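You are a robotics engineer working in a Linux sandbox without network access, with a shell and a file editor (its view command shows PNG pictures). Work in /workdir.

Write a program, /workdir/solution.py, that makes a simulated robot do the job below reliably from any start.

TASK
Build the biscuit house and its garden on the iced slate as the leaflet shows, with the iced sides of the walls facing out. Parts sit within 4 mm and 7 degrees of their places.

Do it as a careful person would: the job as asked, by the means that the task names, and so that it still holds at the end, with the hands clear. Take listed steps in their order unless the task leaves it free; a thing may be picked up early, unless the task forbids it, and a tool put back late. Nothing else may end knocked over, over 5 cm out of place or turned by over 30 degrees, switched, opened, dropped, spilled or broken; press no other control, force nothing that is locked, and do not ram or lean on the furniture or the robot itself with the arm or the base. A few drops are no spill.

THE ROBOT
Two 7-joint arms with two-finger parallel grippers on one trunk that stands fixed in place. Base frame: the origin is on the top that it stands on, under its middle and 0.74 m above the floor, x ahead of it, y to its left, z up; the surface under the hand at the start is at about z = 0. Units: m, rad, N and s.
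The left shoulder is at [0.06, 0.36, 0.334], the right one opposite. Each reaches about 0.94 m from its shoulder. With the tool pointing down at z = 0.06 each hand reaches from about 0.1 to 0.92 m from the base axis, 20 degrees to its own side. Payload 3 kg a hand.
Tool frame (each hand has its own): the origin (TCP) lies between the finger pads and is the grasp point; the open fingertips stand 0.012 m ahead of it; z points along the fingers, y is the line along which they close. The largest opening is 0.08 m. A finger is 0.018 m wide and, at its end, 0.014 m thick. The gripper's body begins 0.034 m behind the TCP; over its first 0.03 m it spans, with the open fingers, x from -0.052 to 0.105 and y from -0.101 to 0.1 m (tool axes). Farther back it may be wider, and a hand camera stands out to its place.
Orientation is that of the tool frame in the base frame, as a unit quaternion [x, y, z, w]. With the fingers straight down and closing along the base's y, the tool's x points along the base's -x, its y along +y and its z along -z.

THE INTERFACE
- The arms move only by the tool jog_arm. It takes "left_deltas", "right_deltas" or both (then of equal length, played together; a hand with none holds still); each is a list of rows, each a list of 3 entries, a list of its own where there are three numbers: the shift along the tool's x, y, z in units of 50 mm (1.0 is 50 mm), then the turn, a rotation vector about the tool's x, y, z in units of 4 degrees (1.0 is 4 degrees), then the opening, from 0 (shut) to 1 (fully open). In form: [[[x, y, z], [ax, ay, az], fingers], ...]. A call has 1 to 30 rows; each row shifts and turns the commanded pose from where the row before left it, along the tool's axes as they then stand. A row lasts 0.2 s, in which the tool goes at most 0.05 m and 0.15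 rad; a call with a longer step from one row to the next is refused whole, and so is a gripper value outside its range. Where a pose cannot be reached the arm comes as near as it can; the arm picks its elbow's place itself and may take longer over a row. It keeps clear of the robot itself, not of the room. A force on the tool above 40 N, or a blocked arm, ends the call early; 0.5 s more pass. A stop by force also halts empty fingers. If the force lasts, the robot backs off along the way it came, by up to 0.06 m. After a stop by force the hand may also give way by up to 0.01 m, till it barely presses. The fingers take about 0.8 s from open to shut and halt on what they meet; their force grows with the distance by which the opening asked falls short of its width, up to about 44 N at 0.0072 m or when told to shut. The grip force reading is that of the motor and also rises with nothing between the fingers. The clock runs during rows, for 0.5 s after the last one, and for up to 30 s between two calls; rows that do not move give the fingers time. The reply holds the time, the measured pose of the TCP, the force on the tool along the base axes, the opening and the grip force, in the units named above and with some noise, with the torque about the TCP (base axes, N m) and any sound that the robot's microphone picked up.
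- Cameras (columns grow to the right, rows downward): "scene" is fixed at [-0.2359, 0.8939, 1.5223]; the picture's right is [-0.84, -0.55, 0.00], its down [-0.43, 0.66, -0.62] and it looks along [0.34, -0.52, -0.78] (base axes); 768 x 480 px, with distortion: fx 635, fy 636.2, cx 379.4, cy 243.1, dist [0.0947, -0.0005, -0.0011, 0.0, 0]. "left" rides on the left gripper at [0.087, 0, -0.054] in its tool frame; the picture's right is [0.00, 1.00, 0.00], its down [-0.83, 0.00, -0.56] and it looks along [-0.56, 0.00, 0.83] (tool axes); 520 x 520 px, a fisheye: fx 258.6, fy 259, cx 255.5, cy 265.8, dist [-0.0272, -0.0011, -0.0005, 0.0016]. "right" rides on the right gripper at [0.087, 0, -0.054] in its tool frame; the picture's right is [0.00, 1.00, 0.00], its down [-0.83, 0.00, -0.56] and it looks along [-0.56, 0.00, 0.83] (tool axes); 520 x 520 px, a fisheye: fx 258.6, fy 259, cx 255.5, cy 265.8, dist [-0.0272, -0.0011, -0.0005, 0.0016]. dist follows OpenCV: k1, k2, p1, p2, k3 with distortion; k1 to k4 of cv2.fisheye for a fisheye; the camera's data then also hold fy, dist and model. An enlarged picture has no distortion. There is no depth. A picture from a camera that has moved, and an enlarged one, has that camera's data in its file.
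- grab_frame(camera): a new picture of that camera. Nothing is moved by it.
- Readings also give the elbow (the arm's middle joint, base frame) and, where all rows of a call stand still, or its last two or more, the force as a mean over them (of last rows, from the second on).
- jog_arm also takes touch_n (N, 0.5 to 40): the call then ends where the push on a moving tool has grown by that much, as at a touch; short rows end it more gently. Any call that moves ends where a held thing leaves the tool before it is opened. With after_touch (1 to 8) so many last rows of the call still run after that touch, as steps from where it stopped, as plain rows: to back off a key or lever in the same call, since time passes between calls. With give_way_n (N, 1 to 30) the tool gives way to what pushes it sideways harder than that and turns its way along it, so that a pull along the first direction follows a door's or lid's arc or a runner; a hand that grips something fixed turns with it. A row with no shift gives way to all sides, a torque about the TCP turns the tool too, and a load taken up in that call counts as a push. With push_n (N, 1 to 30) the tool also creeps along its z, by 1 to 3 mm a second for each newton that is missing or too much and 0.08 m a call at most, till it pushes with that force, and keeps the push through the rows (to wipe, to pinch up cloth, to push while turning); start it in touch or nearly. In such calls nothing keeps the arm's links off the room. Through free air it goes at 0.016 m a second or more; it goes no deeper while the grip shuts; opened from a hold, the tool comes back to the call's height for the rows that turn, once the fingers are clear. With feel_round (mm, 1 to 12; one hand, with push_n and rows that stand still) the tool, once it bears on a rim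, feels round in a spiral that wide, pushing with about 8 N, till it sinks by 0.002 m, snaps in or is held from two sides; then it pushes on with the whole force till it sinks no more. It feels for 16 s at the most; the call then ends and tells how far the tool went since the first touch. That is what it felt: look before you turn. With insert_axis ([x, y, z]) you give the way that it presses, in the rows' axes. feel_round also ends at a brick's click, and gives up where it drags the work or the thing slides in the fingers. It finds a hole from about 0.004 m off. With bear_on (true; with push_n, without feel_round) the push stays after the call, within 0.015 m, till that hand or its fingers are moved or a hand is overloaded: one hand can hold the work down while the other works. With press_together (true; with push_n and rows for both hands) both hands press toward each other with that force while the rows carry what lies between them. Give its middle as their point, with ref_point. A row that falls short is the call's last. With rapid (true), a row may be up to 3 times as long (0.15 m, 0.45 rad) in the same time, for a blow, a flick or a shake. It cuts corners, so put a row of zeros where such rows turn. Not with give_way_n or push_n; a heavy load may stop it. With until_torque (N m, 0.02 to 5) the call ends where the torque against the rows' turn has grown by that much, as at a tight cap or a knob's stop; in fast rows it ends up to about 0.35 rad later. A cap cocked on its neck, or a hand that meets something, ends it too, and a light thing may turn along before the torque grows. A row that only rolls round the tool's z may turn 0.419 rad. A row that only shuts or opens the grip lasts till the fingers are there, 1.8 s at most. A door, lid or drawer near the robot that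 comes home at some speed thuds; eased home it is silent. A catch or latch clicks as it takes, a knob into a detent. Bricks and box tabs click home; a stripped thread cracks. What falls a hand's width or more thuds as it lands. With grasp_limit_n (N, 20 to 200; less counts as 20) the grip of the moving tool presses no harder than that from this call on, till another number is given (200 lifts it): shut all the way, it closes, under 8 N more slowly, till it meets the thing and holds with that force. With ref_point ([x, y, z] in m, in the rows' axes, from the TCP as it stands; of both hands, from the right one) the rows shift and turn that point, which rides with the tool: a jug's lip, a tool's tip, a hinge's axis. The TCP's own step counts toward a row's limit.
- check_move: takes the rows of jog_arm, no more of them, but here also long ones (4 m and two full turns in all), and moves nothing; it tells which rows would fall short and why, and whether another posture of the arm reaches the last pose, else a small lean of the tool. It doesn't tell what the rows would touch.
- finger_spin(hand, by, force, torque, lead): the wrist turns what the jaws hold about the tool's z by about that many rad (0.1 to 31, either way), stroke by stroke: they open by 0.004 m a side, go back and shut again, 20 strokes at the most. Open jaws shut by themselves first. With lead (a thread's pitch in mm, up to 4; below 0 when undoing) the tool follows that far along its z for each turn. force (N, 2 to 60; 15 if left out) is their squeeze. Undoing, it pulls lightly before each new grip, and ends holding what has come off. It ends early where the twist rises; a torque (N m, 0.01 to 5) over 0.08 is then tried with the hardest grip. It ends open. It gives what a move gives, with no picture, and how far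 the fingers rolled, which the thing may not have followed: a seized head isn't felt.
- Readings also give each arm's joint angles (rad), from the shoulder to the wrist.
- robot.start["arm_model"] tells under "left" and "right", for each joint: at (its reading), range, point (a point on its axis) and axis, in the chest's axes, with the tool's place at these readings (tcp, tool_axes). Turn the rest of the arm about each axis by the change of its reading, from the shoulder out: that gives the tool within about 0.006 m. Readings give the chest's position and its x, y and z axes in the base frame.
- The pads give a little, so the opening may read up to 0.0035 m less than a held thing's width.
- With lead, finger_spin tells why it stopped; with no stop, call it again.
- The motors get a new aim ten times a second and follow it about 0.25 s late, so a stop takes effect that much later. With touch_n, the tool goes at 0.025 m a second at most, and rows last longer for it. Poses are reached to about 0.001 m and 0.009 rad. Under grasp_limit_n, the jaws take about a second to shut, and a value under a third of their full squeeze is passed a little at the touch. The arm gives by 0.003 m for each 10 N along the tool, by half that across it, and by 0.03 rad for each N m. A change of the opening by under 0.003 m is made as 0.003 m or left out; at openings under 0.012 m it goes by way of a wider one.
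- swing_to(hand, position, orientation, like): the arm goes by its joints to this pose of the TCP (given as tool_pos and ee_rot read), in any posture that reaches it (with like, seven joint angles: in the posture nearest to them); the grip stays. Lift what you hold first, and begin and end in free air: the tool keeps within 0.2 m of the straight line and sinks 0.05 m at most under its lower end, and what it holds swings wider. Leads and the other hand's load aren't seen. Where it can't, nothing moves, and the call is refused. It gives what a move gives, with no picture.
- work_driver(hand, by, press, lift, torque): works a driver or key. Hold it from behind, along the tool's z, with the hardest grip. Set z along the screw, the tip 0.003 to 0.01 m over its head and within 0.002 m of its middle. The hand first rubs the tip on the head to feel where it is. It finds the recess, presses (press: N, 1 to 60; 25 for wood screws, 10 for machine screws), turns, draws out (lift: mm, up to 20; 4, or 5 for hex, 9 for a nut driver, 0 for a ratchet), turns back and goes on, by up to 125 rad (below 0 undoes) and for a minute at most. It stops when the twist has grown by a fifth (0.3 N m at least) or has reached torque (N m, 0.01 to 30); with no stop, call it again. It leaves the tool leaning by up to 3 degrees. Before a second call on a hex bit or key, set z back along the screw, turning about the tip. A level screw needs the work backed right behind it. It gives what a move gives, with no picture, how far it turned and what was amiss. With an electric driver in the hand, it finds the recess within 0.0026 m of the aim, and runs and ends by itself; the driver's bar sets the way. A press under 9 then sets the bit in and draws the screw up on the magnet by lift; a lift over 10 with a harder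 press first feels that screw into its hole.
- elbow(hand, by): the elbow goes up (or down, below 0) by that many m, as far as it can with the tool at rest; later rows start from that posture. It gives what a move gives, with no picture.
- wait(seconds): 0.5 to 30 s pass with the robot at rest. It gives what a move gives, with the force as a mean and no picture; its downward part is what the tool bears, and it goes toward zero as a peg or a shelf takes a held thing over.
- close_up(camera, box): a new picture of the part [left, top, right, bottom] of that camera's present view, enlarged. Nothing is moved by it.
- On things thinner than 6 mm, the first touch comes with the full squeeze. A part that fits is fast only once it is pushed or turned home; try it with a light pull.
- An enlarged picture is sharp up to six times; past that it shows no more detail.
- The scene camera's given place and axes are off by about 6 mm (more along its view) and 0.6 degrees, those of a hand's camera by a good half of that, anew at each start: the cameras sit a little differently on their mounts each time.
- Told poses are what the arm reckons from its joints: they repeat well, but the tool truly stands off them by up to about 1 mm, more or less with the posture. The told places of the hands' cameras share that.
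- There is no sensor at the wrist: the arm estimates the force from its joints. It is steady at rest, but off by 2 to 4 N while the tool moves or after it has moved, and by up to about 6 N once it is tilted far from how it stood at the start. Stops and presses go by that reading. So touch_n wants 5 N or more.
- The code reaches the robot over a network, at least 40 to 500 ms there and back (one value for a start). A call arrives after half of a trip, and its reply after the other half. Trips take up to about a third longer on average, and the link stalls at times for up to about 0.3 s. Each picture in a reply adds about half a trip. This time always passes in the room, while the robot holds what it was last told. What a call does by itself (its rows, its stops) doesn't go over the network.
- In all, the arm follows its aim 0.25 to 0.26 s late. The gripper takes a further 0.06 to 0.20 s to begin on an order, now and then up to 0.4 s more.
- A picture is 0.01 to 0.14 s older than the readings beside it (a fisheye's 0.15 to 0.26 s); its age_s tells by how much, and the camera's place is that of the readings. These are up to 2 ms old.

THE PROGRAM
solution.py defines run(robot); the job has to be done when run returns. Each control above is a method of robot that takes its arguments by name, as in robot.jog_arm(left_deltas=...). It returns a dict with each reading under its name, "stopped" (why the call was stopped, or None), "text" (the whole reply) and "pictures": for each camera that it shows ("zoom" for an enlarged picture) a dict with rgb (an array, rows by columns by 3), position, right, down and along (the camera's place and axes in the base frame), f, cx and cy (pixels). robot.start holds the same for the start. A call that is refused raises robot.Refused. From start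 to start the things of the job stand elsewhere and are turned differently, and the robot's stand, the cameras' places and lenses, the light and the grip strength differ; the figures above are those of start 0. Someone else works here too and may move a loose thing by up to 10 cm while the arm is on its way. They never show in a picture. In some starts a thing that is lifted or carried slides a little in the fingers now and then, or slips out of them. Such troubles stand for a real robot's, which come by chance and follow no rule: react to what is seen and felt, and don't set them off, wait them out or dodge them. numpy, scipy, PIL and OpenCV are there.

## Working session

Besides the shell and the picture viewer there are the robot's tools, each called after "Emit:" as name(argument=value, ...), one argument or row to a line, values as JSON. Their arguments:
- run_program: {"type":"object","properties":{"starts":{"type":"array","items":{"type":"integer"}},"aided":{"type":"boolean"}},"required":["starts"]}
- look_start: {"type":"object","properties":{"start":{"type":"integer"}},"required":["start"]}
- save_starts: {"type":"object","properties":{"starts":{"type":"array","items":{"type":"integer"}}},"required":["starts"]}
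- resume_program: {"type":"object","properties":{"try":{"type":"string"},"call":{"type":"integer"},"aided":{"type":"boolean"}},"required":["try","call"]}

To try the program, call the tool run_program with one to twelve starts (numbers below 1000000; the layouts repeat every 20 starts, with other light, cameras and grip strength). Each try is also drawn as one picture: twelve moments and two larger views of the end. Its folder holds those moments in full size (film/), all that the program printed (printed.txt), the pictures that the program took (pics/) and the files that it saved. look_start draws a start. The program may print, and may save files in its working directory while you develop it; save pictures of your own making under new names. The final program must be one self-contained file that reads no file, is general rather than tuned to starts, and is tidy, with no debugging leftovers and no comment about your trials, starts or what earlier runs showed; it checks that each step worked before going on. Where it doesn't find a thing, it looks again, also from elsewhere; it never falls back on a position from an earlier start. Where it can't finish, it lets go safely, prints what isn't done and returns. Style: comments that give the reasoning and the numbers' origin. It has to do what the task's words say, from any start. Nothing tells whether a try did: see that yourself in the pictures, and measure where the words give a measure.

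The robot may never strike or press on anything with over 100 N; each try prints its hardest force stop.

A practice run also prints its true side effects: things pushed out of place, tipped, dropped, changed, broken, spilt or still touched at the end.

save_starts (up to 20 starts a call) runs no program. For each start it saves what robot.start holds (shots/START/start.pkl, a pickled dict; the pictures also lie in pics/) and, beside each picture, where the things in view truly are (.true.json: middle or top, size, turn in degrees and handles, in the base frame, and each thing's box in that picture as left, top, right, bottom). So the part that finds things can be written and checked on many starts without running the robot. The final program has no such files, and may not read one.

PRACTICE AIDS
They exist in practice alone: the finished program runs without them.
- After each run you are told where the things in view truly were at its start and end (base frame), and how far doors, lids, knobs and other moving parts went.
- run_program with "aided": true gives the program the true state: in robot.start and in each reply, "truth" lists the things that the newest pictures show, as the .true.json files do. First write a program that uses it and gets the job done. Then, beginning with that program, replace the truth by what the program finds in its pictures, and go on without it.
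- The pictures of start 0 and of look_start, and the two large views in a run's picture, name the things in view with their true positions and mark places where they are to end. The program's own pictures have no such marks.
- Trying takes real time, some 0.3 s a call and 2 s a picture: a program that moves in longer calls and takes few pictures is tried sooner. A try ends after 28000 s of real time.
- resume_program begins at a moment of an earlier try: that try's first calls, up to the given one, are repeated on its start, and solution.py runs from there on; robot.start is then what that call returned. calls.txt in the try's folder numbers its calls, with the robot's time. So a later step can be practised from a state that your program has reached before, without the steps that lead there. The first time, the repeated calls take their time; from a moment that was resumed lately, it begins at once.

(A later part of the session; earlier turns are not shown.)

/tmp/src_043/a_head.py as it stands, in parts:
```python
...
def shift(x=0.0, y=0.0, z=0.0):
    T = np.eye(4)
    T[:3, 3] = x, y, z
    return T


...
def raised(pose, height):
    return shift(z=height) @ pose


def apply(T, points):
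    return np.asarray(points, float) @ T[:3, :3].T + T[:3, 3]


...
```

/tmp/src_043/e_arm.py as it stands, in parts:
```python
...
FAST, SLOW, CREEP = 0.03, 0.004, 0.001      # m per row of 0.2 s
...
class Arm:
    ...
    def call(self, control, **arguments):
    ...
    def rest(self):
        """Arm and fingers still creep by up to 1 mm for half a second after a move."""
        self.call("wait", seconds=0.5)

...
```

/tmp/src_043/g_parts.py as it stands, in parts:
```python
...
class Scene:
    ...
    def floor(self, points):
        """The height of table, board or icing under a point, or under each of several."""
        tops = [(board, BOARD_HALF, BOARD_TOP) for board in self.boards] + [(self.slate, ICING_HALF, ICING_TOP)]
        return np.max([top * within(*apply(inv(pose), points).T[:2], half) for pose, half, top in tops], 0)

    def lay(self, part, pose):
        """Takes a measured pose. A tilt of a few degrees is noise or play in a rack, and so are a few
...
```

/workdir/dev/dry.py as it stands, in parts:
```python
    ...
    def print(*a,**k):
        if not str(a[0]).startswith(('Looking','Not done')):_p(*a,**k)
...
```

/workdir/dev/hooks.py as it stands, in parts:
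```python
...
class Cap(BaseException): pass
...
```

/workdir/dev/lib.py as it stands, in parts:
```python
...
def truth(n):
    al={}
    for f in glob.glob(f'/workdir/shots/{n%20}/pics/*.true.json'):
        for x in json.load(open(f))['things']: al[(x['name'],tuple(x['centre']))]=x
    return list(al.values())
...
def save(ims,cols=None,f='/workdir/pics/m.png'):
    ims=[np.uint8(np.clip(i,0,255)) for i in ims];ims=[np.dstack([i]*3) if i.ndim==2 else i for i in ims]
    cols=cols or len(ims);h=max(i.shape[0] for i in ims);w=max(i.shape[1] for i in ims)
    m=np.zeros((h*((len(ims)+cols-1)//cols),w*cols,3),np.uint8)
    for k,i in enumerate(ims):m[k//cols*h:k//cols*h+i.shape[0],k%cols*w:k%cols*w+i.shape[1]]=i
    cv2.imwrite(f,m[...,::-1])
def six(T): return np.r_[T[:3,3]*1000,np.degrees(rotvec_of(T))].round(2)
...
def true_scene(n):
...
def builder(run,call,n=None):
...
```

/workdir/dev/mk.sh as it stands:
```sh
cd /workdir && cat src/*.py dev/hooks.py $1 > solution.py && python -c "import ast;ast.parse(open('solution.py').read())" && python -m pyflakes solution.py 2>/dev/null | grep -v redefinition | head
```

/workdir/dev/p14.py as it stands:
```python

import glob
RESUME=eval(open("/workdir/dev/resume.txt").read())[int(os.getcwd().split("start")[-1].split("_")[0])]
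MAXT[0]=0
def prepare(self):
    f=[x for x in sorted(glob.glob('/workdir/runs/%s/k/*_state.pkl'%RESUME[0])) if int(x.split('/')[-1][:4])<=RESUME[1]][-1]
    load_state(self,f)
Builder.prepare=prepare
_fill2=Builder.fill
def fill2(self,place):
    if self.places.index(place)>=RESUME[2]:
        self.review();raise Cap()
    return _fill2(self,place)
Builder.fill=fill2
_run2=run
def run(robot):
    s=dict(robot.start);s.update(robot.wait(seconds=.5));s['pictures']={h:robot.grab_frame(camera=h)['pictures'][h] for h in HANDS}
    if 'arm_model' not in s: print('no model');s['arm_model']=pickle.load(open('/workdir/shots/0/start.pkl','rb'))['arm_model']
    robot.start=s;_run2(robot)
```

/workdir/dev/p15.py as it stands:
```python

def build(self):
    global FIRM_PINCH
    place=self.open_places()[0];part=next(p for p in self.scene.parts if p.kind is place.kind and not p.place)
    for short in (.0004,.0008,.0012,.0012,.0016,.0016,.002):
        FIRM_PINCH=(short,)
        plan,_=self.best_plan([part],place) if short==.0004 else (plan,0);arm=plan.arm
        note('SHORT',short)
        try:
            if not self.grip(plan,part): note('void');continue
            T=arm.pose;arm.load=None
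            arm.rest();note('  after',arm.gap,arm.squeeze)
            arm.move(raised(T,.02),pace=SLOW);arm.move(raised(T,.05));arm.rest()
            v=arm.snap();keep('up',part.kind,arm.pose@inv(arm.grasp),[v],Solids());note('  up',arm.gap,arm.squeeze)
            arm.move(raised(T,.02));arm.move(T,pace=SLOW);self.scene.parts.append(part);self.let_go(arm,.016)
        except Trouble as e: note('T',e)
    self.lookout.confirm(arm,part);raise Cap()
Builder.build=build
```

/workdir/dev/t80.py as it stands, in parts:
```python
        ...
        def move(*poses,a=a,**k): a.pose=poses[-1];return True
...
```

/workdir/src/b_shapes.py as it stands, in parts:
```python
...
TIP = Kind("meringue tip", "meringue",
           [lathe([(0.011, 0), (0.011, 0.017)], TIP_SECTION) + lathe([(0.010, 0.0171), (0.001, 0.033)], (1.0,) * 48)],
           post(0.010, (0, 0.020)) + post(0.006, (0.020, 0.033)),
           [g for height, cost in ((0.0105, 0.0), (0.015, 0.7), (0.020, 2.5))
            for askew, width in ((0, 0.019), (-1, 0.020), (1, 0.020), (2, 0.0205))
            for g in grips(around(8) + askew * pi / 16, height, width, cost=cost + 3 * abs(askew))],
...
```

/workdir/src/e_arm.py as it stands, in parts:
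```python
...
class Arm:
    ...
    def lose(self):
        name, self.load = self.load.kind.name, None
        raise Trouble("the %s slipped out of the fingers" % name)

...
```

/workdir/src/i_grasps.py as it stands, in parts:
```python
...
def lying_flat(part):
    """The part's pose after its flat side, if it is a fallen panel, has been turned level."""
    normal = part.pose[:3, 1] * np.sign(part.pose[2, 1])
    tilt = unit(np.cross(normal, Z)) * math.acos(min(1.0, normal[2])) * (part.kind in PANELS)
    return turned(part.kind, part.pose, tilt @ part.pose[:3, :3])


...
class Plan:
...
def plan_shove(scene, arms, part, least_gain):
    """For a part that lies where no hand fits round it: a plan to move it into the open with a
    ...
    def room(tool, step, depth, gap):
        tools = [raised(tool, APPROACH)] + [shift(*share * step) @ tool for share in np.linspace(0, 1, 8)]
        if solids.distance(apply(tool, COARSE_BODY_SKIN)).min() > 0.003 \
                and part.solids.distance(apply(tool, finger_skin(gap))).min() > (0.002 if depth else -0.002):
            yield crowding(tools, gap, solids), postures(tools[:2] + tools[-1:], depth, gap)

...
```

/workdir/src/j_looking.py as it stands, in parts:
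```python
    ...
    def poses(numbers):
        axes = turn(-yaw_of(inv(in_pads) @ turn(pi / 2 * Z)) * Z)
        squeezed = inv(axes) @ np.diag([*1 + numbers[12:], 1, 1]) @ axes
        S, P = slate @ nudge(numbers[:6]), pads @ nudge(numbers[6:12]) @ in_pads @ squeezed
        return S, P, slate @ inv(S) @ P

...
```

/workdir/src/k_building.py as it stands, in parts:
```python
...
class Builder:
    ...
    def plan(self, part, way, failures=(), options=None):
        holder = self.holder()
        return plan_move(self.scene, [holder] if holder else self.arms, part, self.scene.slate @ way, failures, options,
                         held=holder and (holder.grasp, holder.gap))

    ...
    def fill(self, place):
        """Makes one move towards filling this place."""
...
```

```bash
cd /workdir && for d in runs/0{23,26,27,28,29,31,43}_start*; do n=$(grep -c "slipped out" $d/log.txt 2>/dev/null); [ "$n" != "0" ] && echo "$(basename $d): $(grep 'slipped out' $d/log.txt | grep TROUBLE | sed 's/ slipped out of the fingers//; s/TROUBLE the //' | tr -s ' ' | tr '\n' ';')"; done 2>/dev/null | head -50; cat src/h_paths.py | sed -n 95,184p; cat dev/t90.py
```

```text
023_start61:  328 wafer roll;
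023_start63:  64 round window gable;
023_start68:  393 chocolate stick;
023_start74:  262 roof; 597 medium star;
031_start101:  318 roof;
031_start107:  508 large star;
031_start111:  292 roof; 359 roof;
031_start115:  452 wafer roll;
031_start117:  72 round window gable; 140 door gable;
043_start121:  758 snowman;
043_start123:  306 roof;
043_start124:  102 door gable; 497 roof;
043_start126:  424 wafer roll;
043_start133:  903 meringue tip;
043_start136:  256 roof; 549 large star;
043_start137:  148 wall; 207 wall;
        first = grow(trees[i % 2], np.clip(aim, kinematics.low + 0.2, kinematics.high - 0.2)) if i else trees[0][0]
        second = grow(trees[1 - i % 2], first[-1])
        if second[-1] is first[-1]:
            way, short = (first + second[-2::-1])[::(-1) ** i], []
            while len(way) > 1:
                way = way[next((k for k in range(len(way) - 1, 1, -1) if advance(way[0], way[k]) is way[k]), 1):]
                short.append(way[0])
            return short
    return None


def is_direct(arm, start, end):
    """Whether swing_to has no reason to leave this line in joint space: the tool must keep within
    0.2 m of the straight way and sink less than 0.05 m."""
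    path = arm.kinematics.forward(np.linspace(start, end, 11))[0][:, :3, 3]
    bow = norm(path - np.linspace(path[0], path[-1], 11), axis=1).max()
    return bow < 0.12 and path[:, 2].min() > min(path[0, 2], path[-1, 2]) - 0.03


def swing_along(arm, end, retries=2):
    """Follows a line in joint space, in halves where it is not direct or the robot refuses it.
    Gives up where the arm lands in another posture, from which the line may not be free."""
    start = arm.joints
    if is_direct(arm, start, end):
        if arm.swing(end):
            return np.abs(arm.joints - end).max() < 0.25
        retries -= 1
    return retries >= 0 and swing_along(arm, (start + end) / 2, retries) and swing_along(arm, end, retries)


class Pilot:
    """Brings the arms from one place to another, clear of the scene and of each other."""

    def __init__(self, scene):
        self.scene = scene

    def go(self, arm, goal):
        self.rise(arm)
        other = arm.other.bodies()
        for _ in range(3 if clearance(arm, goal, other)[0] > 0.7 * ARM_ROOM else 0):
            # The shoulder's housing may have to turn close by the other hand.
            before, fixed = arm.joints, self.scene.solids() + MAST
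            postures = route(arm, goal, fixed + other) or route(arm, goal, fixed + other.grown(-0.012))
            if postures and all(swing_along(arm, end) for end in postures):
                return True
            if np.allclose(arm.joints, before, atol=0.02):
                break
        note("no route", arm.hand)
        return False

    def rise(self, arm):
        """Takes a low hand straight up; to the full height only if its posture allows that."""
        top, height = at_travel_height(arm.pose), arm.pose[2, 3]
        if height < TRAVEL_HEIGHT - 0.04 and len(arm.kinematics.follow(arm.joints[None], [arm.pose, top])):
            arm.move(top)
        elif height < LOW_TRAVEL_HEIGHT - 0.01:
            arm.move(raised(arm.pose, LOW_TRAVEL_HEIGHT - height))

    def make_room(self, arm, postures, wanted):
        """Parks the other arm as far out as it takes to leave this much room round these postures."""
        other = arm.other
        rooms = [clearance(arm, postures, other.bodies(q)).min(initial=wanted) for q in [other.joints, *PARKING]]
        for room, parking in sorted(zip(rooms[1:], PARKING), key=lambda option: -option[0]):
            if room < rooms[0] + 0.005 or self.go(other, parking):
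                return

    def visit(self, arm, postures):
        """Goes to the first posture, with room made for all of them. Where the way there is blocked,
        more room is made, and at last the arm starts anew from its own side."""
        self.rise(arm)
        self.make_room(arm, np.r_[postures, np.linspace(arm.joints, postures[0], 8)[2:]], 0.07)
        if self.go(arm, postures[0]):
            return True
        self.go(arm, PARKING[0])
        self.make_room(arm, np.r_[postures, np.linspace(arm.joints, postures[0], 8)[2:]], 0.15)
        return self.go(arm, postures[0])

    def go_to_one_of(self, arm, choices, keep_clear=None):
        """Goes to the best of these (cost, pose) pairs. The other arm makes room, unless the
        room that it needs is given."""
        solids, options = self.scene.solids() + MAST, []
        for cost, pose in sorted(choices, key=lambda choice: choice[0]):
            if len(options) > 1 and options[0][0] < cost + 0.1:
                break
            other = keep_clear or arm.other.bodies(PARKING[-1])
            chain = posture_chain(arm, [pose], solids, other)
            if chain and clearance(arm, chain[1], solids + other)[0] > 0.04:
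                options = sorted(options + [(cost + chain[0], chain[1])], key=lambda option: option[0])
        return any(self.go(arm, postures[0]) if keep_clear else self.visit(arm, postures)
                   for _, postures in options[:4])
exec(open('/workdir/dev/lib.py').read())
def strain(run,call,tag):
    k,T,vs,S=kept(run,call,tag)
    sp=np.array([.003,.001,.002,.03,.03,.02,.04,.04,.04])
    def P(u):
        A=np.eye(4);A[0,0]+=u[6];A[2,2]+=u[7];A[0,2]=A[2,0]=u[8]
        return T@shift(*k.middle)@nudge(u[:6])@A@shift(*-k.middle)
    u=best_guess([match_part(k,T,v,.009,S) for v in vs],lambda u:[P(u)]*len(vs),sp)
    for reach in (.003,.002,.0013,.001):
        M=[match_part(k,P(u),v,reach,S) for v in vs]
        u=solve(lambda u:np.concatenate([softened(m.misses(P(u))) for m in M]),sp,u)
    w,V=np.linalg.eigh([[u[6],u[8]],[u[8],u[7]]])
    print(run,call,k.name,len(vs),round(agreement(M,P(u)),2),'strain %',(100*w).round(1),'dir',round(math.degrees(math.atan(V[1,0]/V[0,0]))))
    return [overlay(v,k,P(u),380,S) for v in vs]
if __name__=='__main__':
  ims=[]
  for run in sys.argv[1:]:
    for name in ('roundwindowgable','doorgable'):
        for f in sorted(glob.glob('/workdir/runs/%s/k/*remeasure*%s.pkl'%(run,name))):
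            if len(pickle.load(open(f,'rb'))[3])>2:
                c=int(os.path.basename(f)[:4]);last=c
                if any(int(l.split()[0])<c and 'seated wall' in l for l in open('/workdir/runs/%s/log.txt'%run) if l.split()[0].isdigit()):break
                best=c
        try: ims+=strain(run,best,'remeasure*'+name)[:4]
        except Exception as e:print(e)
  save(ims[:12],4)
```

```bash
cd /workdir && echo "{124:('044_start124',58,2),125:('043_start125',463,12),136:('043_start136',634,12),137:('043_start137',459,4),126:('043_start126',586,7)}" > dev/resume.txt && cat dev/p14.py > dev/p15.py && cat >> dev/p15.py <<'E'

N=[0]
def shot(arm,tag):
    N[0]+=1
    cv2.imwrite('s%02d_%s.png'%(N[0],tag),arm.call('grab_frame',camera=arm.hand)['pictures'][arm.hand]['rgb'][::-1,::-1,::-1])
def carry(self,plan):
    arm=plan.arm
    shot(arm,'gripped')
    arm.move(raised(arm.pose,.02),pace=SLOW);arm.rest();shot(arm,'up20')
    arm.move(raised(arm.pose,.08),pace=2*SLOW);arm.rest();shot(arm,'up100')
    arm.call('wait',seconds=5);shot(arm,'wait')
    arm.move(raised(arm.pose,.08));arm.rest();shot(arm,'up180')
    arm.call('wait',seconds=10);shot(arm,'wait')
    raise Cap()
Builder.carry=carry
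E
sh dev/mk.sh dev/p15.py
```

```text
(no output)
```

Emit:
resume_program(
  try="044_start124",
  call=270,
)

```text
start 124: the program ran to its end; ended at 474 s after 19 calls; force stops 0; side effects: none; picture: runs/045_start124/film.png
truly, at the start (base frame, m): iced slate middle [0.322, 0.051, 0.014], turned -23.0 degrees; door gable middle [0.39, 0.401, 0.054], turned -92.0 degrees; biscuit wall middle [0.387, 0.272, 0.036], turned -92.0 degrees; biscuit roof middle [0.42, -0.165, 0.031], turned -90.0 degrees; biscuit fence middle [0.321, 0.439, 0.026], turned -92.0 degrees; round window gable middle [0.455, 0.399, 0.054], turned -92.0 degrees; biscuit wall middle [0.452, 0.27, 0.036], turned -92.0 degrees; biscuit roof middle [0.42, -0.26, 0.031], turned -90.0 degrees; biscuit fence middle [0.319, 0.359, 0.026], turned -92.0 degrees; wafer roll middle [0.254, 0.397, 0.024], turned -2.0 degrees; sugar snowman middle [0.222, 0.284, 0.034], turned 10.0 degrees; chocolate stick middle [0.46, -0.345, 0.046], turned -90.0 degrees; large star biscuit middle [0.28, -0.16, 0.016], turned -90.0 degrees; medium star biscuit middle [0.28, -0.293, 0.016], turned -90.0 degrees; small star biscuit middle [0.28, -0.232, 0.016], turned -90.0 degrees; tiny star biscuit middle [0.28, -0.35, 0.016], turned -90.0 degrees
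truly, at the end (base frame, m): iced slate middle [0.322, 0.051, 0.014], turned -23.0 degrees; door gable middle [0.346, -0.019, 0.028], turned -73.0 degrees; biscuit wall middle [0.388, 0.272, 0.036], turned -92.0 degrees; biscuit roof middle [0.42, -0.165, 0.031], turned -90.0 degrees; biscuit fence middle [0.322, 0.439, 0.026], turned -92.0 degrees; round window gable middle [0.312, 0.137, 0.06], turned 157.0 degrees; biscuit wall middle [0.453, 0.27, 0.036], turned -92.0 degrees; biscuit roof middle [0.42, -0.26, 0.031], turned -90.0 degrees; biscuit fence middle [0.32, 0.359, 0.026], turned -92.0 degrees; wafer roll middle [0.255, 0.398, 0.024], turned -2.0 degrees; sugar snowman middle [0.223, 0.284, 0.034], turned 10.0 degrees; chocolate stick middle [0.46, -0.345, 0.046], turned -90.0 degrees; large star biscuit middle [0.28, -0.16, 0.016], turned -90.0 degrees; medium star biscuit middle [0.28, -0.293, 0.016], turned -90.0 degrees; small star biscuit middle [0.28, -0.232, 0.016], turned -90.0 degrees; tiny star biscuit middle [0.28, -0.35, 0.016], turned -90.0 degrees
Looking again: the door gable slipped out of the fingers.
dev cap
```

```bash
cd /workdir && cut -c1-220 runs/045_start124/log.txt; python -c "
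import sys;sys.path.insert(0,'dev')
from lib import *
fs=sorted(glob.glob('runs/045_start124/s0*.png'));print(fs)
save([cv2.imread(f)[40:480,40:480,::-1] for f in fs],3)"; tail -9 /tmp/t80.out
```

```text
   0 cwd /workdir/runs/045_start124 layout 4
   0 == FILL door gable clock 0 real 64
   0 PLAN door gable left 0.74 [58.6 -9.9 27.0 -86.8 0.7 24.0]
   3  confirm door gable 0.79 0.97 [0.3 0.7 -2.2 0.4 0.0 0.2]
   6   pinch 0 0.0526 17.9
   6  grip 0.0526 0.05666127425323225 [0.2 -0.2 0.5 0.0 -0.2 0.3]
   6 OFFER door gable left 0.74 [58.6 -9.9 27.0 -86.8 0.7 24.0] [-0.6 0.0 82.9 179.3 -0.0 15.7]
  16 SLIP at jog_arm left [351.6 -5.9 218.0 -162.6 59.2 21.5] other [374.8 -403.5 288.2 115.5 -137.9 -0.0] clock 472.4
  16 TROUBLE the door gable slipped out of the fingers
  17 CAP
  17 END real 104 cpu 11 MB 236
['runs/045_start124/s01_gripped.png', 'runs/045_start124/s02_up20.png', 'runs/045_start124/s03_up100.png', 'runs/045_start124/s04_wait.png']
2 35 DRAW right 5.97 -0.032 ; PLAN wafer roll right 4.34 
3 43 DRAW left 1.93 0.055 
4 34 DRAW left 1.91 0.055 
5 42 PLAN wafer roll left 4.02 ; PLAN large star left 4.45 ; SHOVE tiny star [0.1  0.03] ((2.7), 0)
6 54 STAGE snowman left 1.59 [ 0.45 -0.42  0.  ]; DRAW left 1.98 0.055 
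7 46 DRAW left 1.97 0.055 ; SHOVE medium star [0.15 0.  ] ((4.1), 0); PLAN medium star right 4.34 
8 67 DRAW left 1.97 0.055 ; SHOVE medium star [0.05 0.03] ((5.7), 0); SHOVE medium star [0.1 0. ] ((2.5), 0); PLAN medium star left 4.43 
9 52 DRAW left 1.97 0.055 ; SHOVE tiny star [0.09 0.05] ((4.3), 0)
10 74 DRAW left 1.97 0.055 ; SHOVE tiny star [0.06 0.  ] ((2.2), 0); STAGE meringue tip left 1.29 [ 0.25 -0.22  0.01]; PLAN fence right 4.95 
```

View /workdir/pics/m.png

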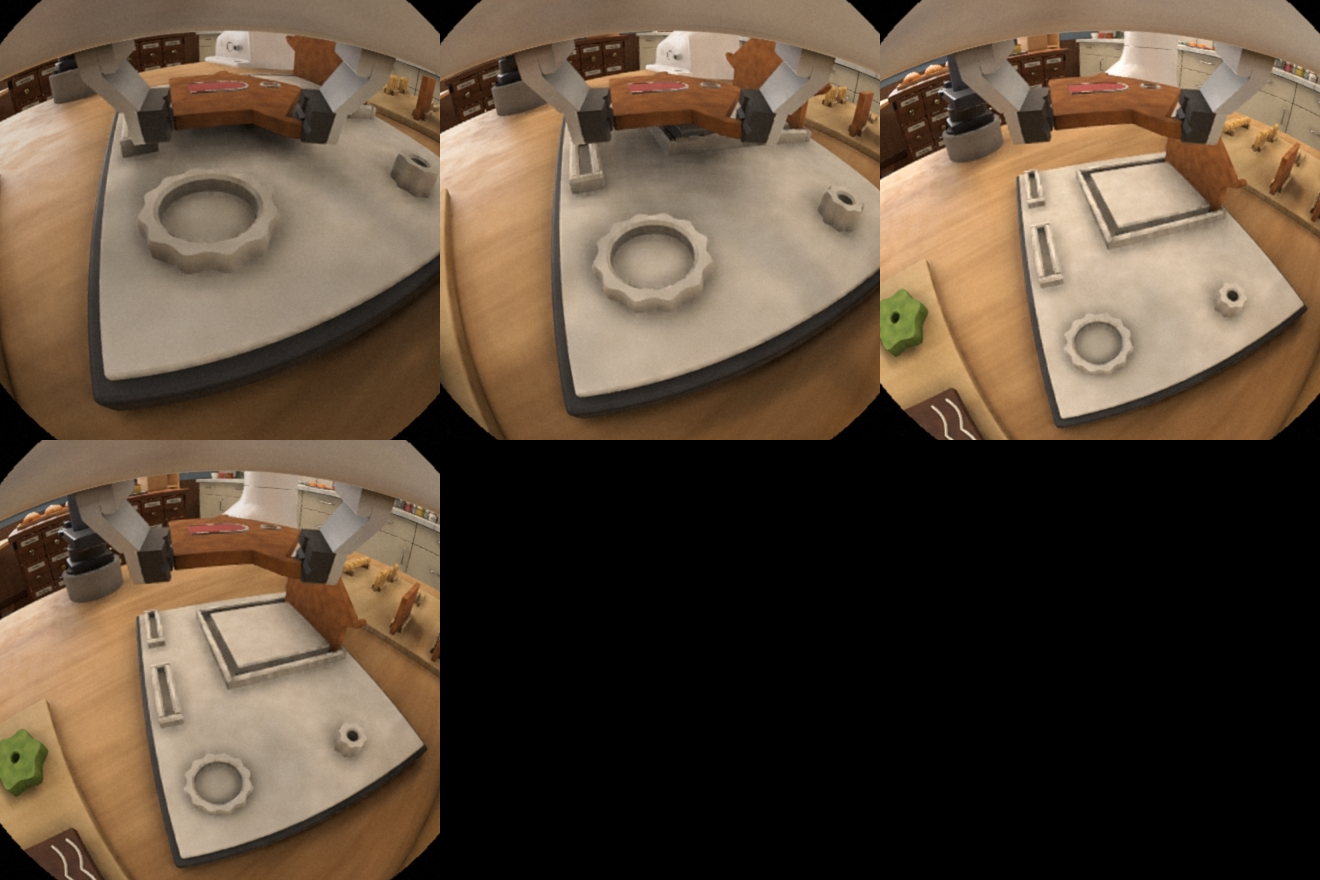

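```bash
cd /workdir && cut -c1-200 runs/045_start124/trace.txt | awk '{print $1,$2,$4}' | tr '\n' ';'; grep -o "None 0.0[0-9]*" runs/045_start124/trace.txt | tr '\n' ' '; python -c "
import sys;sys.path.insert(0,'dev')
from lib import *
fs=sorted(glob.glob('runs/045_start124/s0*.png'))
save([cv2.resize(cv2.imread(f)[95:200,160:390,::-1],None,fx=3,fy=3,interpolation=cv2.INTER_CUBIC)*1.6 for f in fs],2)"
```

```text
1 453.0 swing_to;2 454.6 jog_arm;3 454.6 close_up;4 455.8 jog_arm;5 457.7 jog_arm;6 460.1 jog_arm;7 460.1 grab_frame;8 462.0 jog_arm;9 463.0 wait;10 463.0 grab_frame;11 465.6 jog_arm;12 466.7 wait;13 466.7 grab_frame;14 472.4 wait;15 472.4 grab_frame;None 0.0671 None 0.0671 None 0.0671 None 0.0671 None 0.0526 None 0.0526 None 0.0526 None 0.0526 None 0.0526 None 0.0526 None 0.0526 None 0.0526 None 0.0526 None 0.0526 
```

View /workdir/pics/m.png

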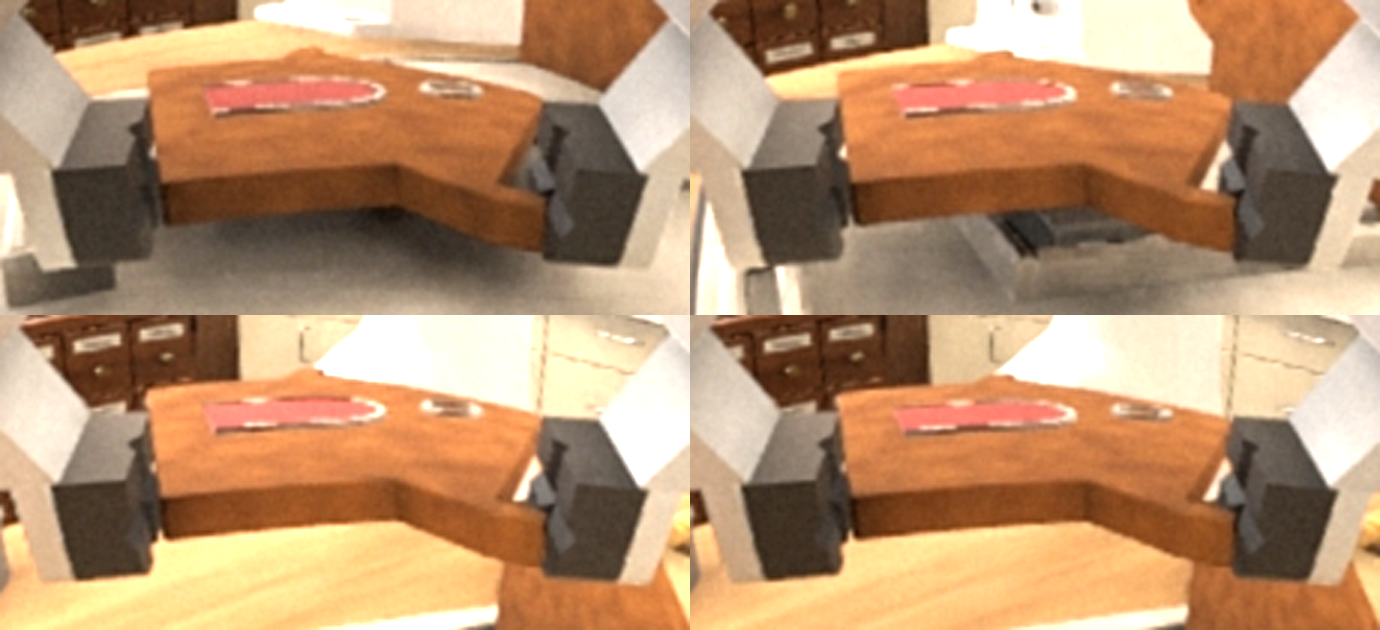

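```bash
cd /workdir && grep -n -i -B2 -A14 "hook" /tmp/src_043/i_grasps.py | head -70; grep -n -i "hook" /tmp/src_043/k_building.py; for r in runs/03[3-9]_start6[3578] runs/04[0-3]_start{6?,124}; do [ -f $r/log.txt ] && { echo "== $r"; grep -B4 "OFFER.*gable" $r/log.txt | grep -E "pinch|grip" | head -6| cut -c1-90 | tr '\n' ';'; grep -E "SLIP" $r/log.txt | cut -c1-60 | head -3; }; done
```

```text
59-
60-
61:def hook_holds(face):
62-    """Between its foot and its slope a gable is a wedge, which the pads would squeeze out. So they take
63:    one of its hooks, with their sides 2 mm off the slope; the tool may lean over the gable."""
64-    for end, lean, depth in itertools.product((1, -1), (0, 10, 20, 30), (0.007, 0.0045)):
65:        hook = shift(end * HOOK_ROOT[0], 0, HOOK_ROOT[1]) @ turn(end * (ROOF_PITCH - pi / 2) * Y) @ face
66-        out = 0.002 + depth * math.tan(radians(lean)) + (turn(radians(lean) * Y) @ shift(0.009, 0, PAD_MIDDLE - PAD_END))[0, 3]
67:        yield hook @ shift(end * out, 0, 0.003 - depth), -end * lean, HOOK_WIDTH, 4 * shortfall(depth, 0.007)
68-
69-
70-def rim_grasps(part):
71-    """The grasps for a wall or gable that has fallen."""
72-    face = turn(-math.copysign(pi / 2, part.pose[2, 1]) * X)
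73:    options = [*face_holds(part.kind), *(edge_holds if part.kind is WALL else hook_holds)(face)]
74-    for (frame, lean, width, cost), heading in itertools.product(options, around(2)):
75-        slant = turn(radians(lean) * Y) @ tool_down(heading)
76-        grasp = frame @ raised(slant, fingertip_depth(slant)) @ shift(z=-PAD_MIDDLE)
77-        if (part.pose @ grasp)[2, 2] < -0.6:
78-            yield grasp, width, cost + slant_cost(part.pose @ grasp) + radians(abs(lean))
79-
80-
81-def any_grasps(part):
82-    return rim_grasps(part) if part.kind in PANELS and not part.is_upright else grasps(part, part.kind.grips)
83-
84-
85-def lying_flat(part):
86-    """The part's pose after its flat side, if it is a fallen panel, has been turned level."""
87-    normal = part.pose[:3, 1] * np.sign(part.pose[2, 1])
308:        shorts = FIRM_PINCH if plan.width == HOOK_WIDTH else part.kind.pinches      # a hook would snap
== runs/034_start63
 187   pinch 0 0.0047 21.7; 187  grip 0.0047 0.0053 [-0.3 0.2 -0.3 0.2 0.1 0.1];== runs/034_start65
 165   pinch 0 0.0046 19.8; 165  grip 0.0046 0.0053 [-0.4 -1.1 -0.6 0.1 0.1 -0.1]; 519   pinch 0 0.0044 19.1; 519  grip 0.0044 0.0053 [0.1 0.7 0.0 -0.2 0.1 -0.2];== runs/034_start67
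 129   pinch 0 0.0046 21.5; 129  grip 0.0046 0.0053 [-0.8 0.1 -0.1 -0.0 0.2 0.1];== runs/034_start68
 256   pinch 0 0.0048 21.0; 256  grip 0.0048 0.0053 [-0.1 0.1 0.5 0.0 -0.0 -0.2]; 357   pinch 0 0.0044 22.2; 357  grip 0.0044 0.0053 [0.2 0.3 -0.1 0.1 0.2 -0.1];  69 SLIP at jog_arm left [460.4 400.7 112.2 127.3 -126.9 0.
== runs/035_start63
  29   pinch 0.0026 0.0055 6.7;  29  grip 0.0055 0.0053 [-0.5 -0.6 0.5 -0.0 -0.3 0.2];== runs/036_start65
  36   pinch 0.0026 0.0048 11.9;  36  grip 0.0048 0.0053 [0.3 0.4 0.5 -0.2 -0.3 0.2];== runs/037_start67
  15   pinch 0.0026 0.0049 7.9;  15  grip 0.0049 0.0053 [-0.4 -0.1 0.0 -0.1 -0.2 0.1];== runs/038_start67
== runs/039_start67
  22   pinch 0.0071 0.008 0.0;  24   pinch 0.0060999999999999995 0.0066 0.1;  26   pinch 0.0051 0.0056 3.6;  26  grip 0.0056 0.0056 [-0.7 0.1 0.1 -0.3 0.2 0.3];== runs/040_start65
  41   pinch 0.0071 0.008 0.1;  43   pinch 0.0060999999999999995 0.006 0.1;  45   pinch 0.0051 0.0056 3.6;  45  grip 0.0056 0.0056 [-0.0 -0.4 1.0 0.2 0.1 0.0]; 142   pinch 0.0071 0.0064 0.1; 144   pinch 0.0060999999999999995 0.0066 0.0; 149 SLIP at swing_to right [416.7 -318.5 409.5 -164.2 50.0 
 278 SLIP at swing_to right [467.1 -243.7 184.7 155.8 -45.6 
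== runs/041_start63
  13   pinch 0.006999999999999999 0.0059 0.4;  15   pinch 0.006 0.0059 0.1;  17   pinch 0.004999999999999999 0.0055 3.3;  17  grip 0.0055 0.0055 [-0.3 0.2 0.3 -0.1 -0.3 -0.0];== runs/042_start68
  40   pinch 0.006999999999999999 0.0064 0.0;  42   pinch 0.006 0.0068 0.0;  44   pinch 0.004999999999999999 0.0054 4.6;  44  grip 0.0054 0.0055 [-0.1 0.4 -0.5 0.2 -0.3 0.1];  48 SLIP at swing_to left [328.1 597.2 361.9 171.9 48.5 -19
== runs/043_start124
 222   pinch 0.0026 0.0047 15.8; 222  grip 0.0047 0.0053 [-0.8 0.6 0.3 -0.4 -0.4 -0.1]; 102 SLIP at swing_to left [274.4 44.4 240.5 -33.3 -167.0 -3
 497 SLIP at jog_arm right [421.3 -255.2 58.5 119.5 -119.1 1
```

```bash
cd /workdir && echo "{124:('044_start124',58,2),125:('043_start125',463,12),136:('043_start136',634,12),137:('043_start137',459,4),126:('043_start126',586,7),67:('034_start67',122,1),63:('034_start63',180,2),65:('034_start65',153,2),68:('034_start68',246,2)}" > dev/resume.txt && sh dev/mk.sh dev/p14.py
```

```text
(no output)
```

Emit:
resume_program(
  try="034_start67",
  call=122,
)

```text
start 67: the program ran to its end; ended at 344 s after 77 calls; force stops 0; side effects: none; picture: runs/046_start67/film.png
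truly, at the start (base frame, m): iced slate middle [0.318, 0.052, 0.014], turned -28.0 degrees; door gable middle [0.395, 0.402, 0.054], turned -90.0 degrees; biscuit wall middle [0.395, 0.273, 0.036], turned -90.0 degrees; biscuit roof middle [0.42, -0.165, 0.031], turned -90.0 degrees; biscuit fence middle [0.325, 0.438, 0.026], turned -90.0 degrees; round window gable middle [0.46, 0.402, 0.054], turned -90.0 degrees; biscuit wall middle [0.46, 0.273, 0.036], turned -90.0 degrees; biscuit roof middle [0.42, -0.26, 0.031], turned -90.0 degrees; biscuit fence middle [0.325, 0.358, 0.026], turned -90.0 degrees; wafer roll middle [0.259, 0.395, 0.024], turned 0.0 degrees; sugar snowman middle [0.261, 0.268, 0.034], turned 44.0 degrees; chocolate stick middle [0.46, -0.345, 0.046], turned -90.0 degrees; large star biscuit middle [0.28, -0.16, 0.016], turned -90.0 degrees; medium star biscuit middle [0.237, -0.427, 0.006], turned 137.0 degrees; small star biscuit middle [0.264, -0.229, 0.016], turned -63.0 degrees; tiny star biscuit middle [0.269, -0.342, 0.016], turned 16.0 degrees
truly, at the end (base frame, m): iced slate middle [0.318, 0.052, 0.014], turned -28.0 degrees; door gable middle [0.396, 0.436, 0.054], turned -90.0 degrees; biscuit wall middle [0.398, 0.273, 0.036], turned -90.0 degrees; biscuit roof middle [0.42, -0.165, 0.031], turned -90.0 degrees; biscuit fence middle [0.325, 0.438, 0.026], turned -90.0 degrees; round window gable middle [0.317, 0.138, 0.06], turned 152.0 degrees; biscuit wall middle [0.46, 0.273, 0.036], turned -90.0 degrees; biscuit roof middle [0.42, -0.26, 0.031], turned -90.0 degrees; biscuit fence middle [0.325, 0.358, 0.026], turned -90.0 degrees; wafer roll middle [0.259, 0.395, 0.024], turned 0.0 degrees; sugar snowman middle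 [0.261, 0.268, 0.034], turned 44.0 degrees; chocolate stick middle [0.46, -0.345, 0.046], turned -90.0 degrees; large star biscuit middle [0.28, -0.16, 0.016], turned -90.0 degrees; medium star biscuit middle [0.237, -0.427, 0.006], turned 137.0 degrees; small star biscuit middle [0.264, -0.229, 0.016], turned -63.0 degrees; tiny star biscuit middle [0.269, -0.342, 0.016], turned 16.0 degrees
dev cap
```

Emit:
resume_program(
  try="034_start63",
  call=180,
)

```text
start 63: the program ran to its end; ended at 542 s after 147 calls; force stops 0; side effects: none; picture: runs/047_start63/film.png
truly, at the start (base frame, m): iced slate middle [0.344, 0.045, 0.014], turned -92.0 degrees; door gable middle [0.393, 0.395, 0.054], turned -92.0 degrees; biscuit wall middle [0.388, 0.266, 0.036], turned -92.0 degrees; biscuit roof middle [0.42, -0.165, 0.031], turned -90.0 degrees; biscuit fence middle [0.324, 0.434, 0.026], turned -92.0 degrees; round window gable middle [0.458, 0.393, 0.054], turned -92.0 degrees; biscuit wall middle [0.453, 0.264, 0.036], turned -92.0 degrees; biscuit roof middle [0.42, -0.26, 0.031], turned -90.0 degrees; biscuit fence middle [0.321, 0.354, 0.026], turned -92.0 degrees; wafer roll middle [0.256, 0.393, 0.024], turned -2.0 degrees; sugar snowman middle [0.351, 0.31, 0.034], turned -4.0 degrees; chocolate stick middle [0.46, -0.345, 0.046], turned -90.0 degrees; large star biscuit middle [0.281, -0.138, 0.016], turned -73.0 degrees; medium star biscuit middle [0.28, -0.293, 0.016], turned -90.0 degrees; small star biscuit middle [0.28, -0.232, 0.016], turned -90.0 degrees; tiny star biscuit middle [0.26, -0.351, 0.016], turned -147.0 degrees
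truly, at the end (base frame, m): iced slate middle [0.344, 0.045, 0.014], turned -92.0 degrees; door gable middle [0.322, 0.088, 0.059], turned -93.0 degrees; biscuit wall middle [0.388, 0.267, 0.036], turned -92.0 degrees; biscuit roof middle [0.42, -0.165, 0.031], turned -90.0 degrees; biscuit fence middle [0.324, 0.434, 0.026], turned -92.0 degrees; round window gable middle [0.422, 0.083, 0.06], turned 87.0 degrees; biscuit wall middle [0.453, 0.264, 0.036], turned -92.0 degrees; biscuit roof middle [0.42, -0.26, 0.031], turned -90.0 degrees; biscuit fence middle [0.321, 0.354, 0.026], turned -92.0 degrees; wafer roll middle [0.256, 0.393, 0.024], turned -2.0 degrees; sugar snowman middle [0.351, 0.31, 0.034], turned -4.0 degrees; chocolate stick middle [0.46, -0.345, 0.046], turned -90.0 degrees; large star biscuit middle [0.281, -0.138, 0.016], turned -73.0 degrees; medium star biscuit middle [0.28, -0.293, 0.016], turned -90.0 degrees; small star biscuit middle [0.28, -0.232, 0.016], turned -90.0 degrees; tiny star biscuit middle [0.26, -0.351, 0.016], turned -147.0 degrees
dev cap
```

```bash
cd /workdir && export OMP_NUM_THREADS=1; for r in 046_start67 047_start63; do grep -E "FILL|PLAN|OFFER|grip|offered|took|JUDGE|TROUBLE|MEND|seated|SHOVE|STAGE" runs/$r/log.txt | cut -c1-150; done; python dev/t90.py 046_start67 047_start63; tail -9 /tmp/t80.out; ps aux | grep t80 | head -2
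```

```text
   0 == FILL round window gable clock 0 real 2
   0 PLAN round window gable right 0.53 [57.3 9.0 27.4 90.2 17.9 -7.0]
  11  grip 0.0536 0.05666127425323225 [0.2 0.4 0.3 -0.4 -0.1 -0.5]
  11 OFFER round window gable right 0.53 [57.3 9.0 27.4 90.2 17.9 -7.0] [-57.0 0.0 47.3 0.0 180.0 0.0]
  21  offered 0.85 [1.6 -0.3 -2.9 0.6 -0.5 1.8]
  24  offered 0.9 [2.4 -0.3 -2.4 0.8 0.0 1.8]
  26  took 0.0056 [0.0 0.1 -0.9 -0.3 0.5 0.0]
  51  seated round window gable [-0.6 -0.0 -1.0 -0.3 0.4 -0.1]
  56  JUDGE round window gable [-0.5 0.2 -1.1 0.1 -0.0 0.3] [0.0013 0.0055] True
  74  JUDGE round window gable [-0.2 -0.1 -1.2 -0.3 -0.1 0.2] [0.0013 0.0074] True
   0 == FILL door gable clock 0 real 2
   0 SHOVE door gable left 0.43 [-0.029  0.008  0.   ] [425.3 242.5 81.2 -23.5 -163.9 -17.2] 0.08
  21  JUDGE round window gable [-0.3 -0.4 -1.1 0.2 -0.1 -0.2] [0.0013 0.0051] True
  54 == FILL door gable clock 374.8 real 99
  54 PLAN door gable right 4.2 [-57.3 -11.5 27.4 -24.4 122.7 120.6]
  66  grip 0.0526 0.05666127425323225 [-0.0 0.0 0.3 0.1 0.4 0.4]
  66 OFFER door gable right 4.2 [-57.3 -11.5 27.4 -24.4 122.7 120.6] [58.2 0.0 49.7 -0.0 -160.0 -0.0]
  76  offered 1.0 [-1.9 -0.6 -0.9 -1.6 -0.0 1.2]
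  79  offered 0.98 [-1.9 1.2 -0.5 -0.6 0.1 1.0]
  81  took 0.0059 [1.1 -0.2 -0.8 0.1 -0.1 -0.3]
 106  seated door gable [-0.2 -0.6 -0.5 -0.4 -0.0 0.1]
 111  JUDGE door gable [-0.3 -0.0 -2.2 0.2 0.1 -0.2] [0.0022 0.0053] True
 129  JUDGE round window gable [-0.2 -0.4 -1.0 0.1 -0.1 -0.2] [0.0012 0.0046] True
 129  JUDGE door gable [-0.2 0.2 -2.1 0.0 0.1 -0.1] [0.0021 0.0025] True
 144  JUDGE round window gable [-0.3 -0.4 -1.1 0.2 -0.1 -0.2] [0.0012 0.0046] True
 144  JUDGE door gable [-0.2 0.2 -2.1 0.0 0.0 -0.1] [0.0021 0.0023] True
046_start67 74 round window gable 4 0.93 strain % [-0.7  0.3] dir -43
list index out of range
047_start63 144 round window gable 4 0.98 strain % [0.1 0.4] dir -43
047_start63 144 door gable 4 0.98 strain % [-1.4 -0. ] dir -81
9 52 DRAW left 1.97 0.055 ; SHOVE tiny star [0.09 0.05] ((4.3), 0)
10 74 DRAW left 1.97 0.055 ; SHOVE tiny star [0.06 0.  ] ((2.2), 0); STAGE meringue tip left 1.29 [ 0.25 -0.22  0.01]; PLAN fence right 4.95 
11 439 PLAN wafer roll left 4.64 ; SHOVE large star [ 0.03 -0.02] ((1.1), 0); STAGE small star left 4.25 [0.41 0.5  0.  ]; PLAN large star right 4.35 ; SHOVE tiny star [0.06 0.02] ((1.4), 0); SHOVE meringue tip None None; SHOVE meringue tip [0.03 0.01] ((1.1), 0.006); SHOVE meringue tip None None; SHOVE meringue tip [-0.03  0.  ] ((0.4), 0.012); SHOVE meringue tip None None; SHOVE meringue tip [0.03 0.  ] ((0.6), 0.012); SHOVE meringue tip None None; SHOVE meringue tip [-0.03  0.  ] ((0.4), 0.012); SHO
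12 73 PLAN wafer roll left 4.02 ; SHOVE medium star [0.06 0.  ] ((1.7), 0); SHOVE medium star [0.03 0.01] ((1.2), 0); STAGE meringue tip left 2.11 [0.29 0.5  0.  ]
13 69 STAGE snowman left 0.8 [ 0.39 -0.34  0.01]; DRAW left 1.96 0.055 ; STAGE meringue tip left 2.96 [ 0.25 -0.22  0.01]
14 50 DRAW left 3.4 0.055 ; DRAW left 1.31 0.055 ; SHOVE medium star [0.06 0.  ] ((6.2), 0); SHOVE medium star [0.15 0.  ] ((3.5), 0)
15 47 DRAW left 4.54 0.055 ; DRAW left 1.99 0.055 ; SHOVE small star [0.1  0.03] ((2.3), 0); PLAN small star right 4.21 
16 39 DRAW left 1.97 0.055 
17 115 DRAW left 2.29 -0.055 ; SHOVE medium star [ 0.03 -0.01] ((1.4), 0); STAGE meringue tip left 3.53 [0.37 0.5  0.  ]; PLAN medium star right 4.15 ; SHOVE small star [ 0.08 -0.13] ((1.5), 0); SHOVE tiny star [0.1 0. ] ((1.2), 0)
agent    14130  0.0  0.0   4320  2676 ?        S    06:58   0:00 grep t80
```

```bash
cd /workdir && export OMP_NUM_THREADS=1; tail -2 /tmp/t80.out; ls -d runs/*_start{11,31,51,71,91,111,131} 2>/dev/null; python - <<'E'
import sys;sys.path.insert(0,'dev')
from lib import *
for x in truth(11):
    if 'star' in x['name'] or 'tip' in x['name'] or 'snow' in x['name']: print(x['name'],x['centre'],x['yaw'],x['tilt'])
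s=true_scene(11);print([six(b) for b in s.boards], six(s.slate))
E
grep -h -E "tip" runs/*_start{71,111}/log.txt | grep -v "fit\|fallen" | cut -c1-160 | head -20
```

```text
17 115 DRAW left 2.29 -0.055 ; SHOVE medium star [ 0.03 -0.01] ((1.4), 0); STAGE meringue tip left 3.53 [0.37 0.5  0.  ]; PLAN medium star right 4.15 ; SHOVE small star [ 0.08 -0.13] ((1.5), 0); SHOVE tiny star [0.1 0. ] ((1.2), 0)
18 64 DRAW left 1.97 0.055 ; SHOVE medium star [0.1 0. ] ((2.1), 0); STAGE meringue tip right 1.2 [ 0.25 -0.16  0.01]
runs/009_start11
runs/021_start51
runs/022_start51
runs/023_start71
runs/025_start51
runs/026_start51
runs/029_start71
runs/031_start111
large star biscuit [0.252, -0.259, 0.016] -5.0 0
medium star biscuit [0.266, -0.463, 0.016] -103.0 0
small star biscuit [0.28, -0.332, 0.016] -90.0 0
tiny star biscuit [0.272, -0.532, 0.006] -6.0 0
meringue tip [0.447, -0.517, 0.01] -149.0 89
[array([359., 250.,   0.,   0.,   0.,   0.]), array([ 360., -350.,    0.,    0.,    0.,    0.])] [282. -49.   0.   0.   0. 145.]
 597 == FILL meringue tip clock 989.0 real 2943
 597 STAGE meringue tip right 2.5 [0.29 0.16 0.01] [4.9 -0.0 9.1 -103.2 -0.0 147.4]
 604  confirm meringue tip 0.67 0.9 [-1.2 -0.9 -1.7 -0.5 5.3 -1.6]
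 620 SET DOWN meringue tip
 634 == FILL meringue tip clock 1092.1 real 3211
 634 PLAN meringue tip right 3.66 [6.8 -0.0 16.4 -155.9 0.0 90.0]
 641  confirm meringue tip 0.81 0.95 [-0.9 -0.6 0.1 0.8 0.2 0.0]
 669 TROUBLE the fingers did not get hold of the meringue tip
 721 == FILL meringue tip clock 1236.0 real 3524
 721 PLAN meringue tip right 3.24 [6.1 0.0 16.1 0.0 -110.0 0.0]
 726  confirm meringue tip 0.7 0.9 [-1.0 -0.5 0.1 0.5 0.0 1.6]
 763  seated meringue tip [-0.0 0.6 -0.6 0.2 -0.1 0.4]
 768  remeasure meringue tip 0.94 [0.2 0.7 -0.1 0.5 0.0 -0.4]
 768  JUDGE meringue tip [0.7 0.1 -0.1 0.5 -0.2 -67.9] [0.0006 0.0084] True
 892  remeasure meringue tip 0.91 [0.3 0.5 -0.3 -0.4 -0.7 -0.5]
 892  JUDGE meringue tip [0.6 -0.1 -0.3 -0.7 -0.4 -68.0] [0.0007 0.0136] True
 213 PLAN meringue tip right 7.3 0.019 [6.0 0.0 18.5 -103.2 0.0 147.4]
 796 == FILL meringue tip clock 1277.3 real 1678
 796 STAGE meringue tip right 2.5 [0.29 0.16 0.01] [10.9 -0.0 8.8 -103.2 0.0 147.4]
 809  confirm meringue tip 0.57 0.99 [-2.9 -2.0 0.8 -0.2 6.5 0.4]
```

```bash
cd /workdir && export OMP_NUM_THREADS=1; cat > /tmp/e2.py <<'E'
import sys;sys.path.insert(0,'/workdir/dev')
import lib
from lib import *
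lib.note=lambda *w:print('  ',*w,flush=True)
lib.show=lambda T:str(six(T).round(0))
def go(run,call,n=6):
    b,P=builder(run,call);place=next(p for p in P if not p.part);t=time.time()
    print(run,place.kind.name,[(p.kind.name,six(p.pose).round(0)) for p in b.scene.parts if p.kind is place.kind])
    def grip(plan,p):
        b._p=p;b._plan=plan;return True
    def set_down(post,tool): b.scene.lay(b._p,tool@inv(b._plan.grasp))
    def shove(p,g=.005):
        plan,step=plan_shove(b.scene,b.arms,p,g)
        print('   SHOVE',step,g)
        if plan:
            p.pose=shift(*step)@p.pose
            if len(set(b.scene.floor(apply(p.pose,p.kind.mesh.points))))==1 or b.scene.floor(p.middle)>0:p.pose=lying_flat(p)
            b.scene.lay(p,p.pose)
        return bool(plan)
    done=[]
    b.grip=grip;b.lift=lambda a:0;b.set_down=set_down;b.shove=shove
    b.hand_over=lambda plan,place:plan;b.deliver=lambda plan,place:done.append(1)
    for i in range(n):
        try:b.fill(place)
        except Trouble as e:print('   T',e);break
        print('   t',round(time.time()-t),flush=True)
        if done:break
if __name__=='__main__': go(sys.argv[1],int(sys.argv[2]))
E
timeout 280 python /tmp/e2.py 031_start111 796; tail -5 runs/031_start111/log.txt | cut -c1-200; python - <<'E'
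import sys;sys.path.insert(0,'dev')
from lib import *
s=true_scene(11);print([six(p.pose) for p in s.parts if p.kind is TIP]);print(s.room.poses[0,:3,3]+s.room.halves[0])
b,P=builder('031_start111',796);s=b.scene;print(s.room.poses[0,:3,3]+s.room.halves[0])
E
```

```text
031_start111 meringue tip [('meringue tip', array([ 439., -503.,   11.,   96.,  -54.,   89.]))]
   SHOVE None 0.005
   SHOVE [0.029  0.0078 0.    ] -0.05
   t 43
   SHOVE None 0.005
   SHOVE [-0.03  0.    0.  ] -0.05
   t 80
   SHOVE None 0.005
   SHOVE [0.03 0.   0.  ] -0.05
   t 130
   SHOVE None 0.005
   SHOVE [-0.03  0.    0.  ] -0.05
   t 168
   SHOVE None 0.005
   SHOVE [0.03 0.   0.  ] -0.05
   t 220
   SHOVE None 0.005
   SHOVE [-0.03  0.    0.  ] -0.05
   t 258
1009  remeasure fence 0.98 [0.5 0.1 -0.9 0.3 0.0 0.3]
1009  JUDGE fence [0.5 0.1 -0.9 0.3 0.0 0.3] [0.001  0.0065] True
1009  remeasure snowman 0.88 [-0.1 0.1 -0.3 -0.2 0.0 -0.0]
1009  JUDGE snowman [-0.1 0.1 -0.3 -0.2 0.0 -0.0] [0.0003 0.003 ] True
1011 END real 2172 cpu 246 MB 467
[array([ 438.36, -502.94,   10.  ,   45.53,   81.4 ,  -45.53])]
[ 1.5   -0.589  0.109]
[ 1.502 -0.592  0.109]
```

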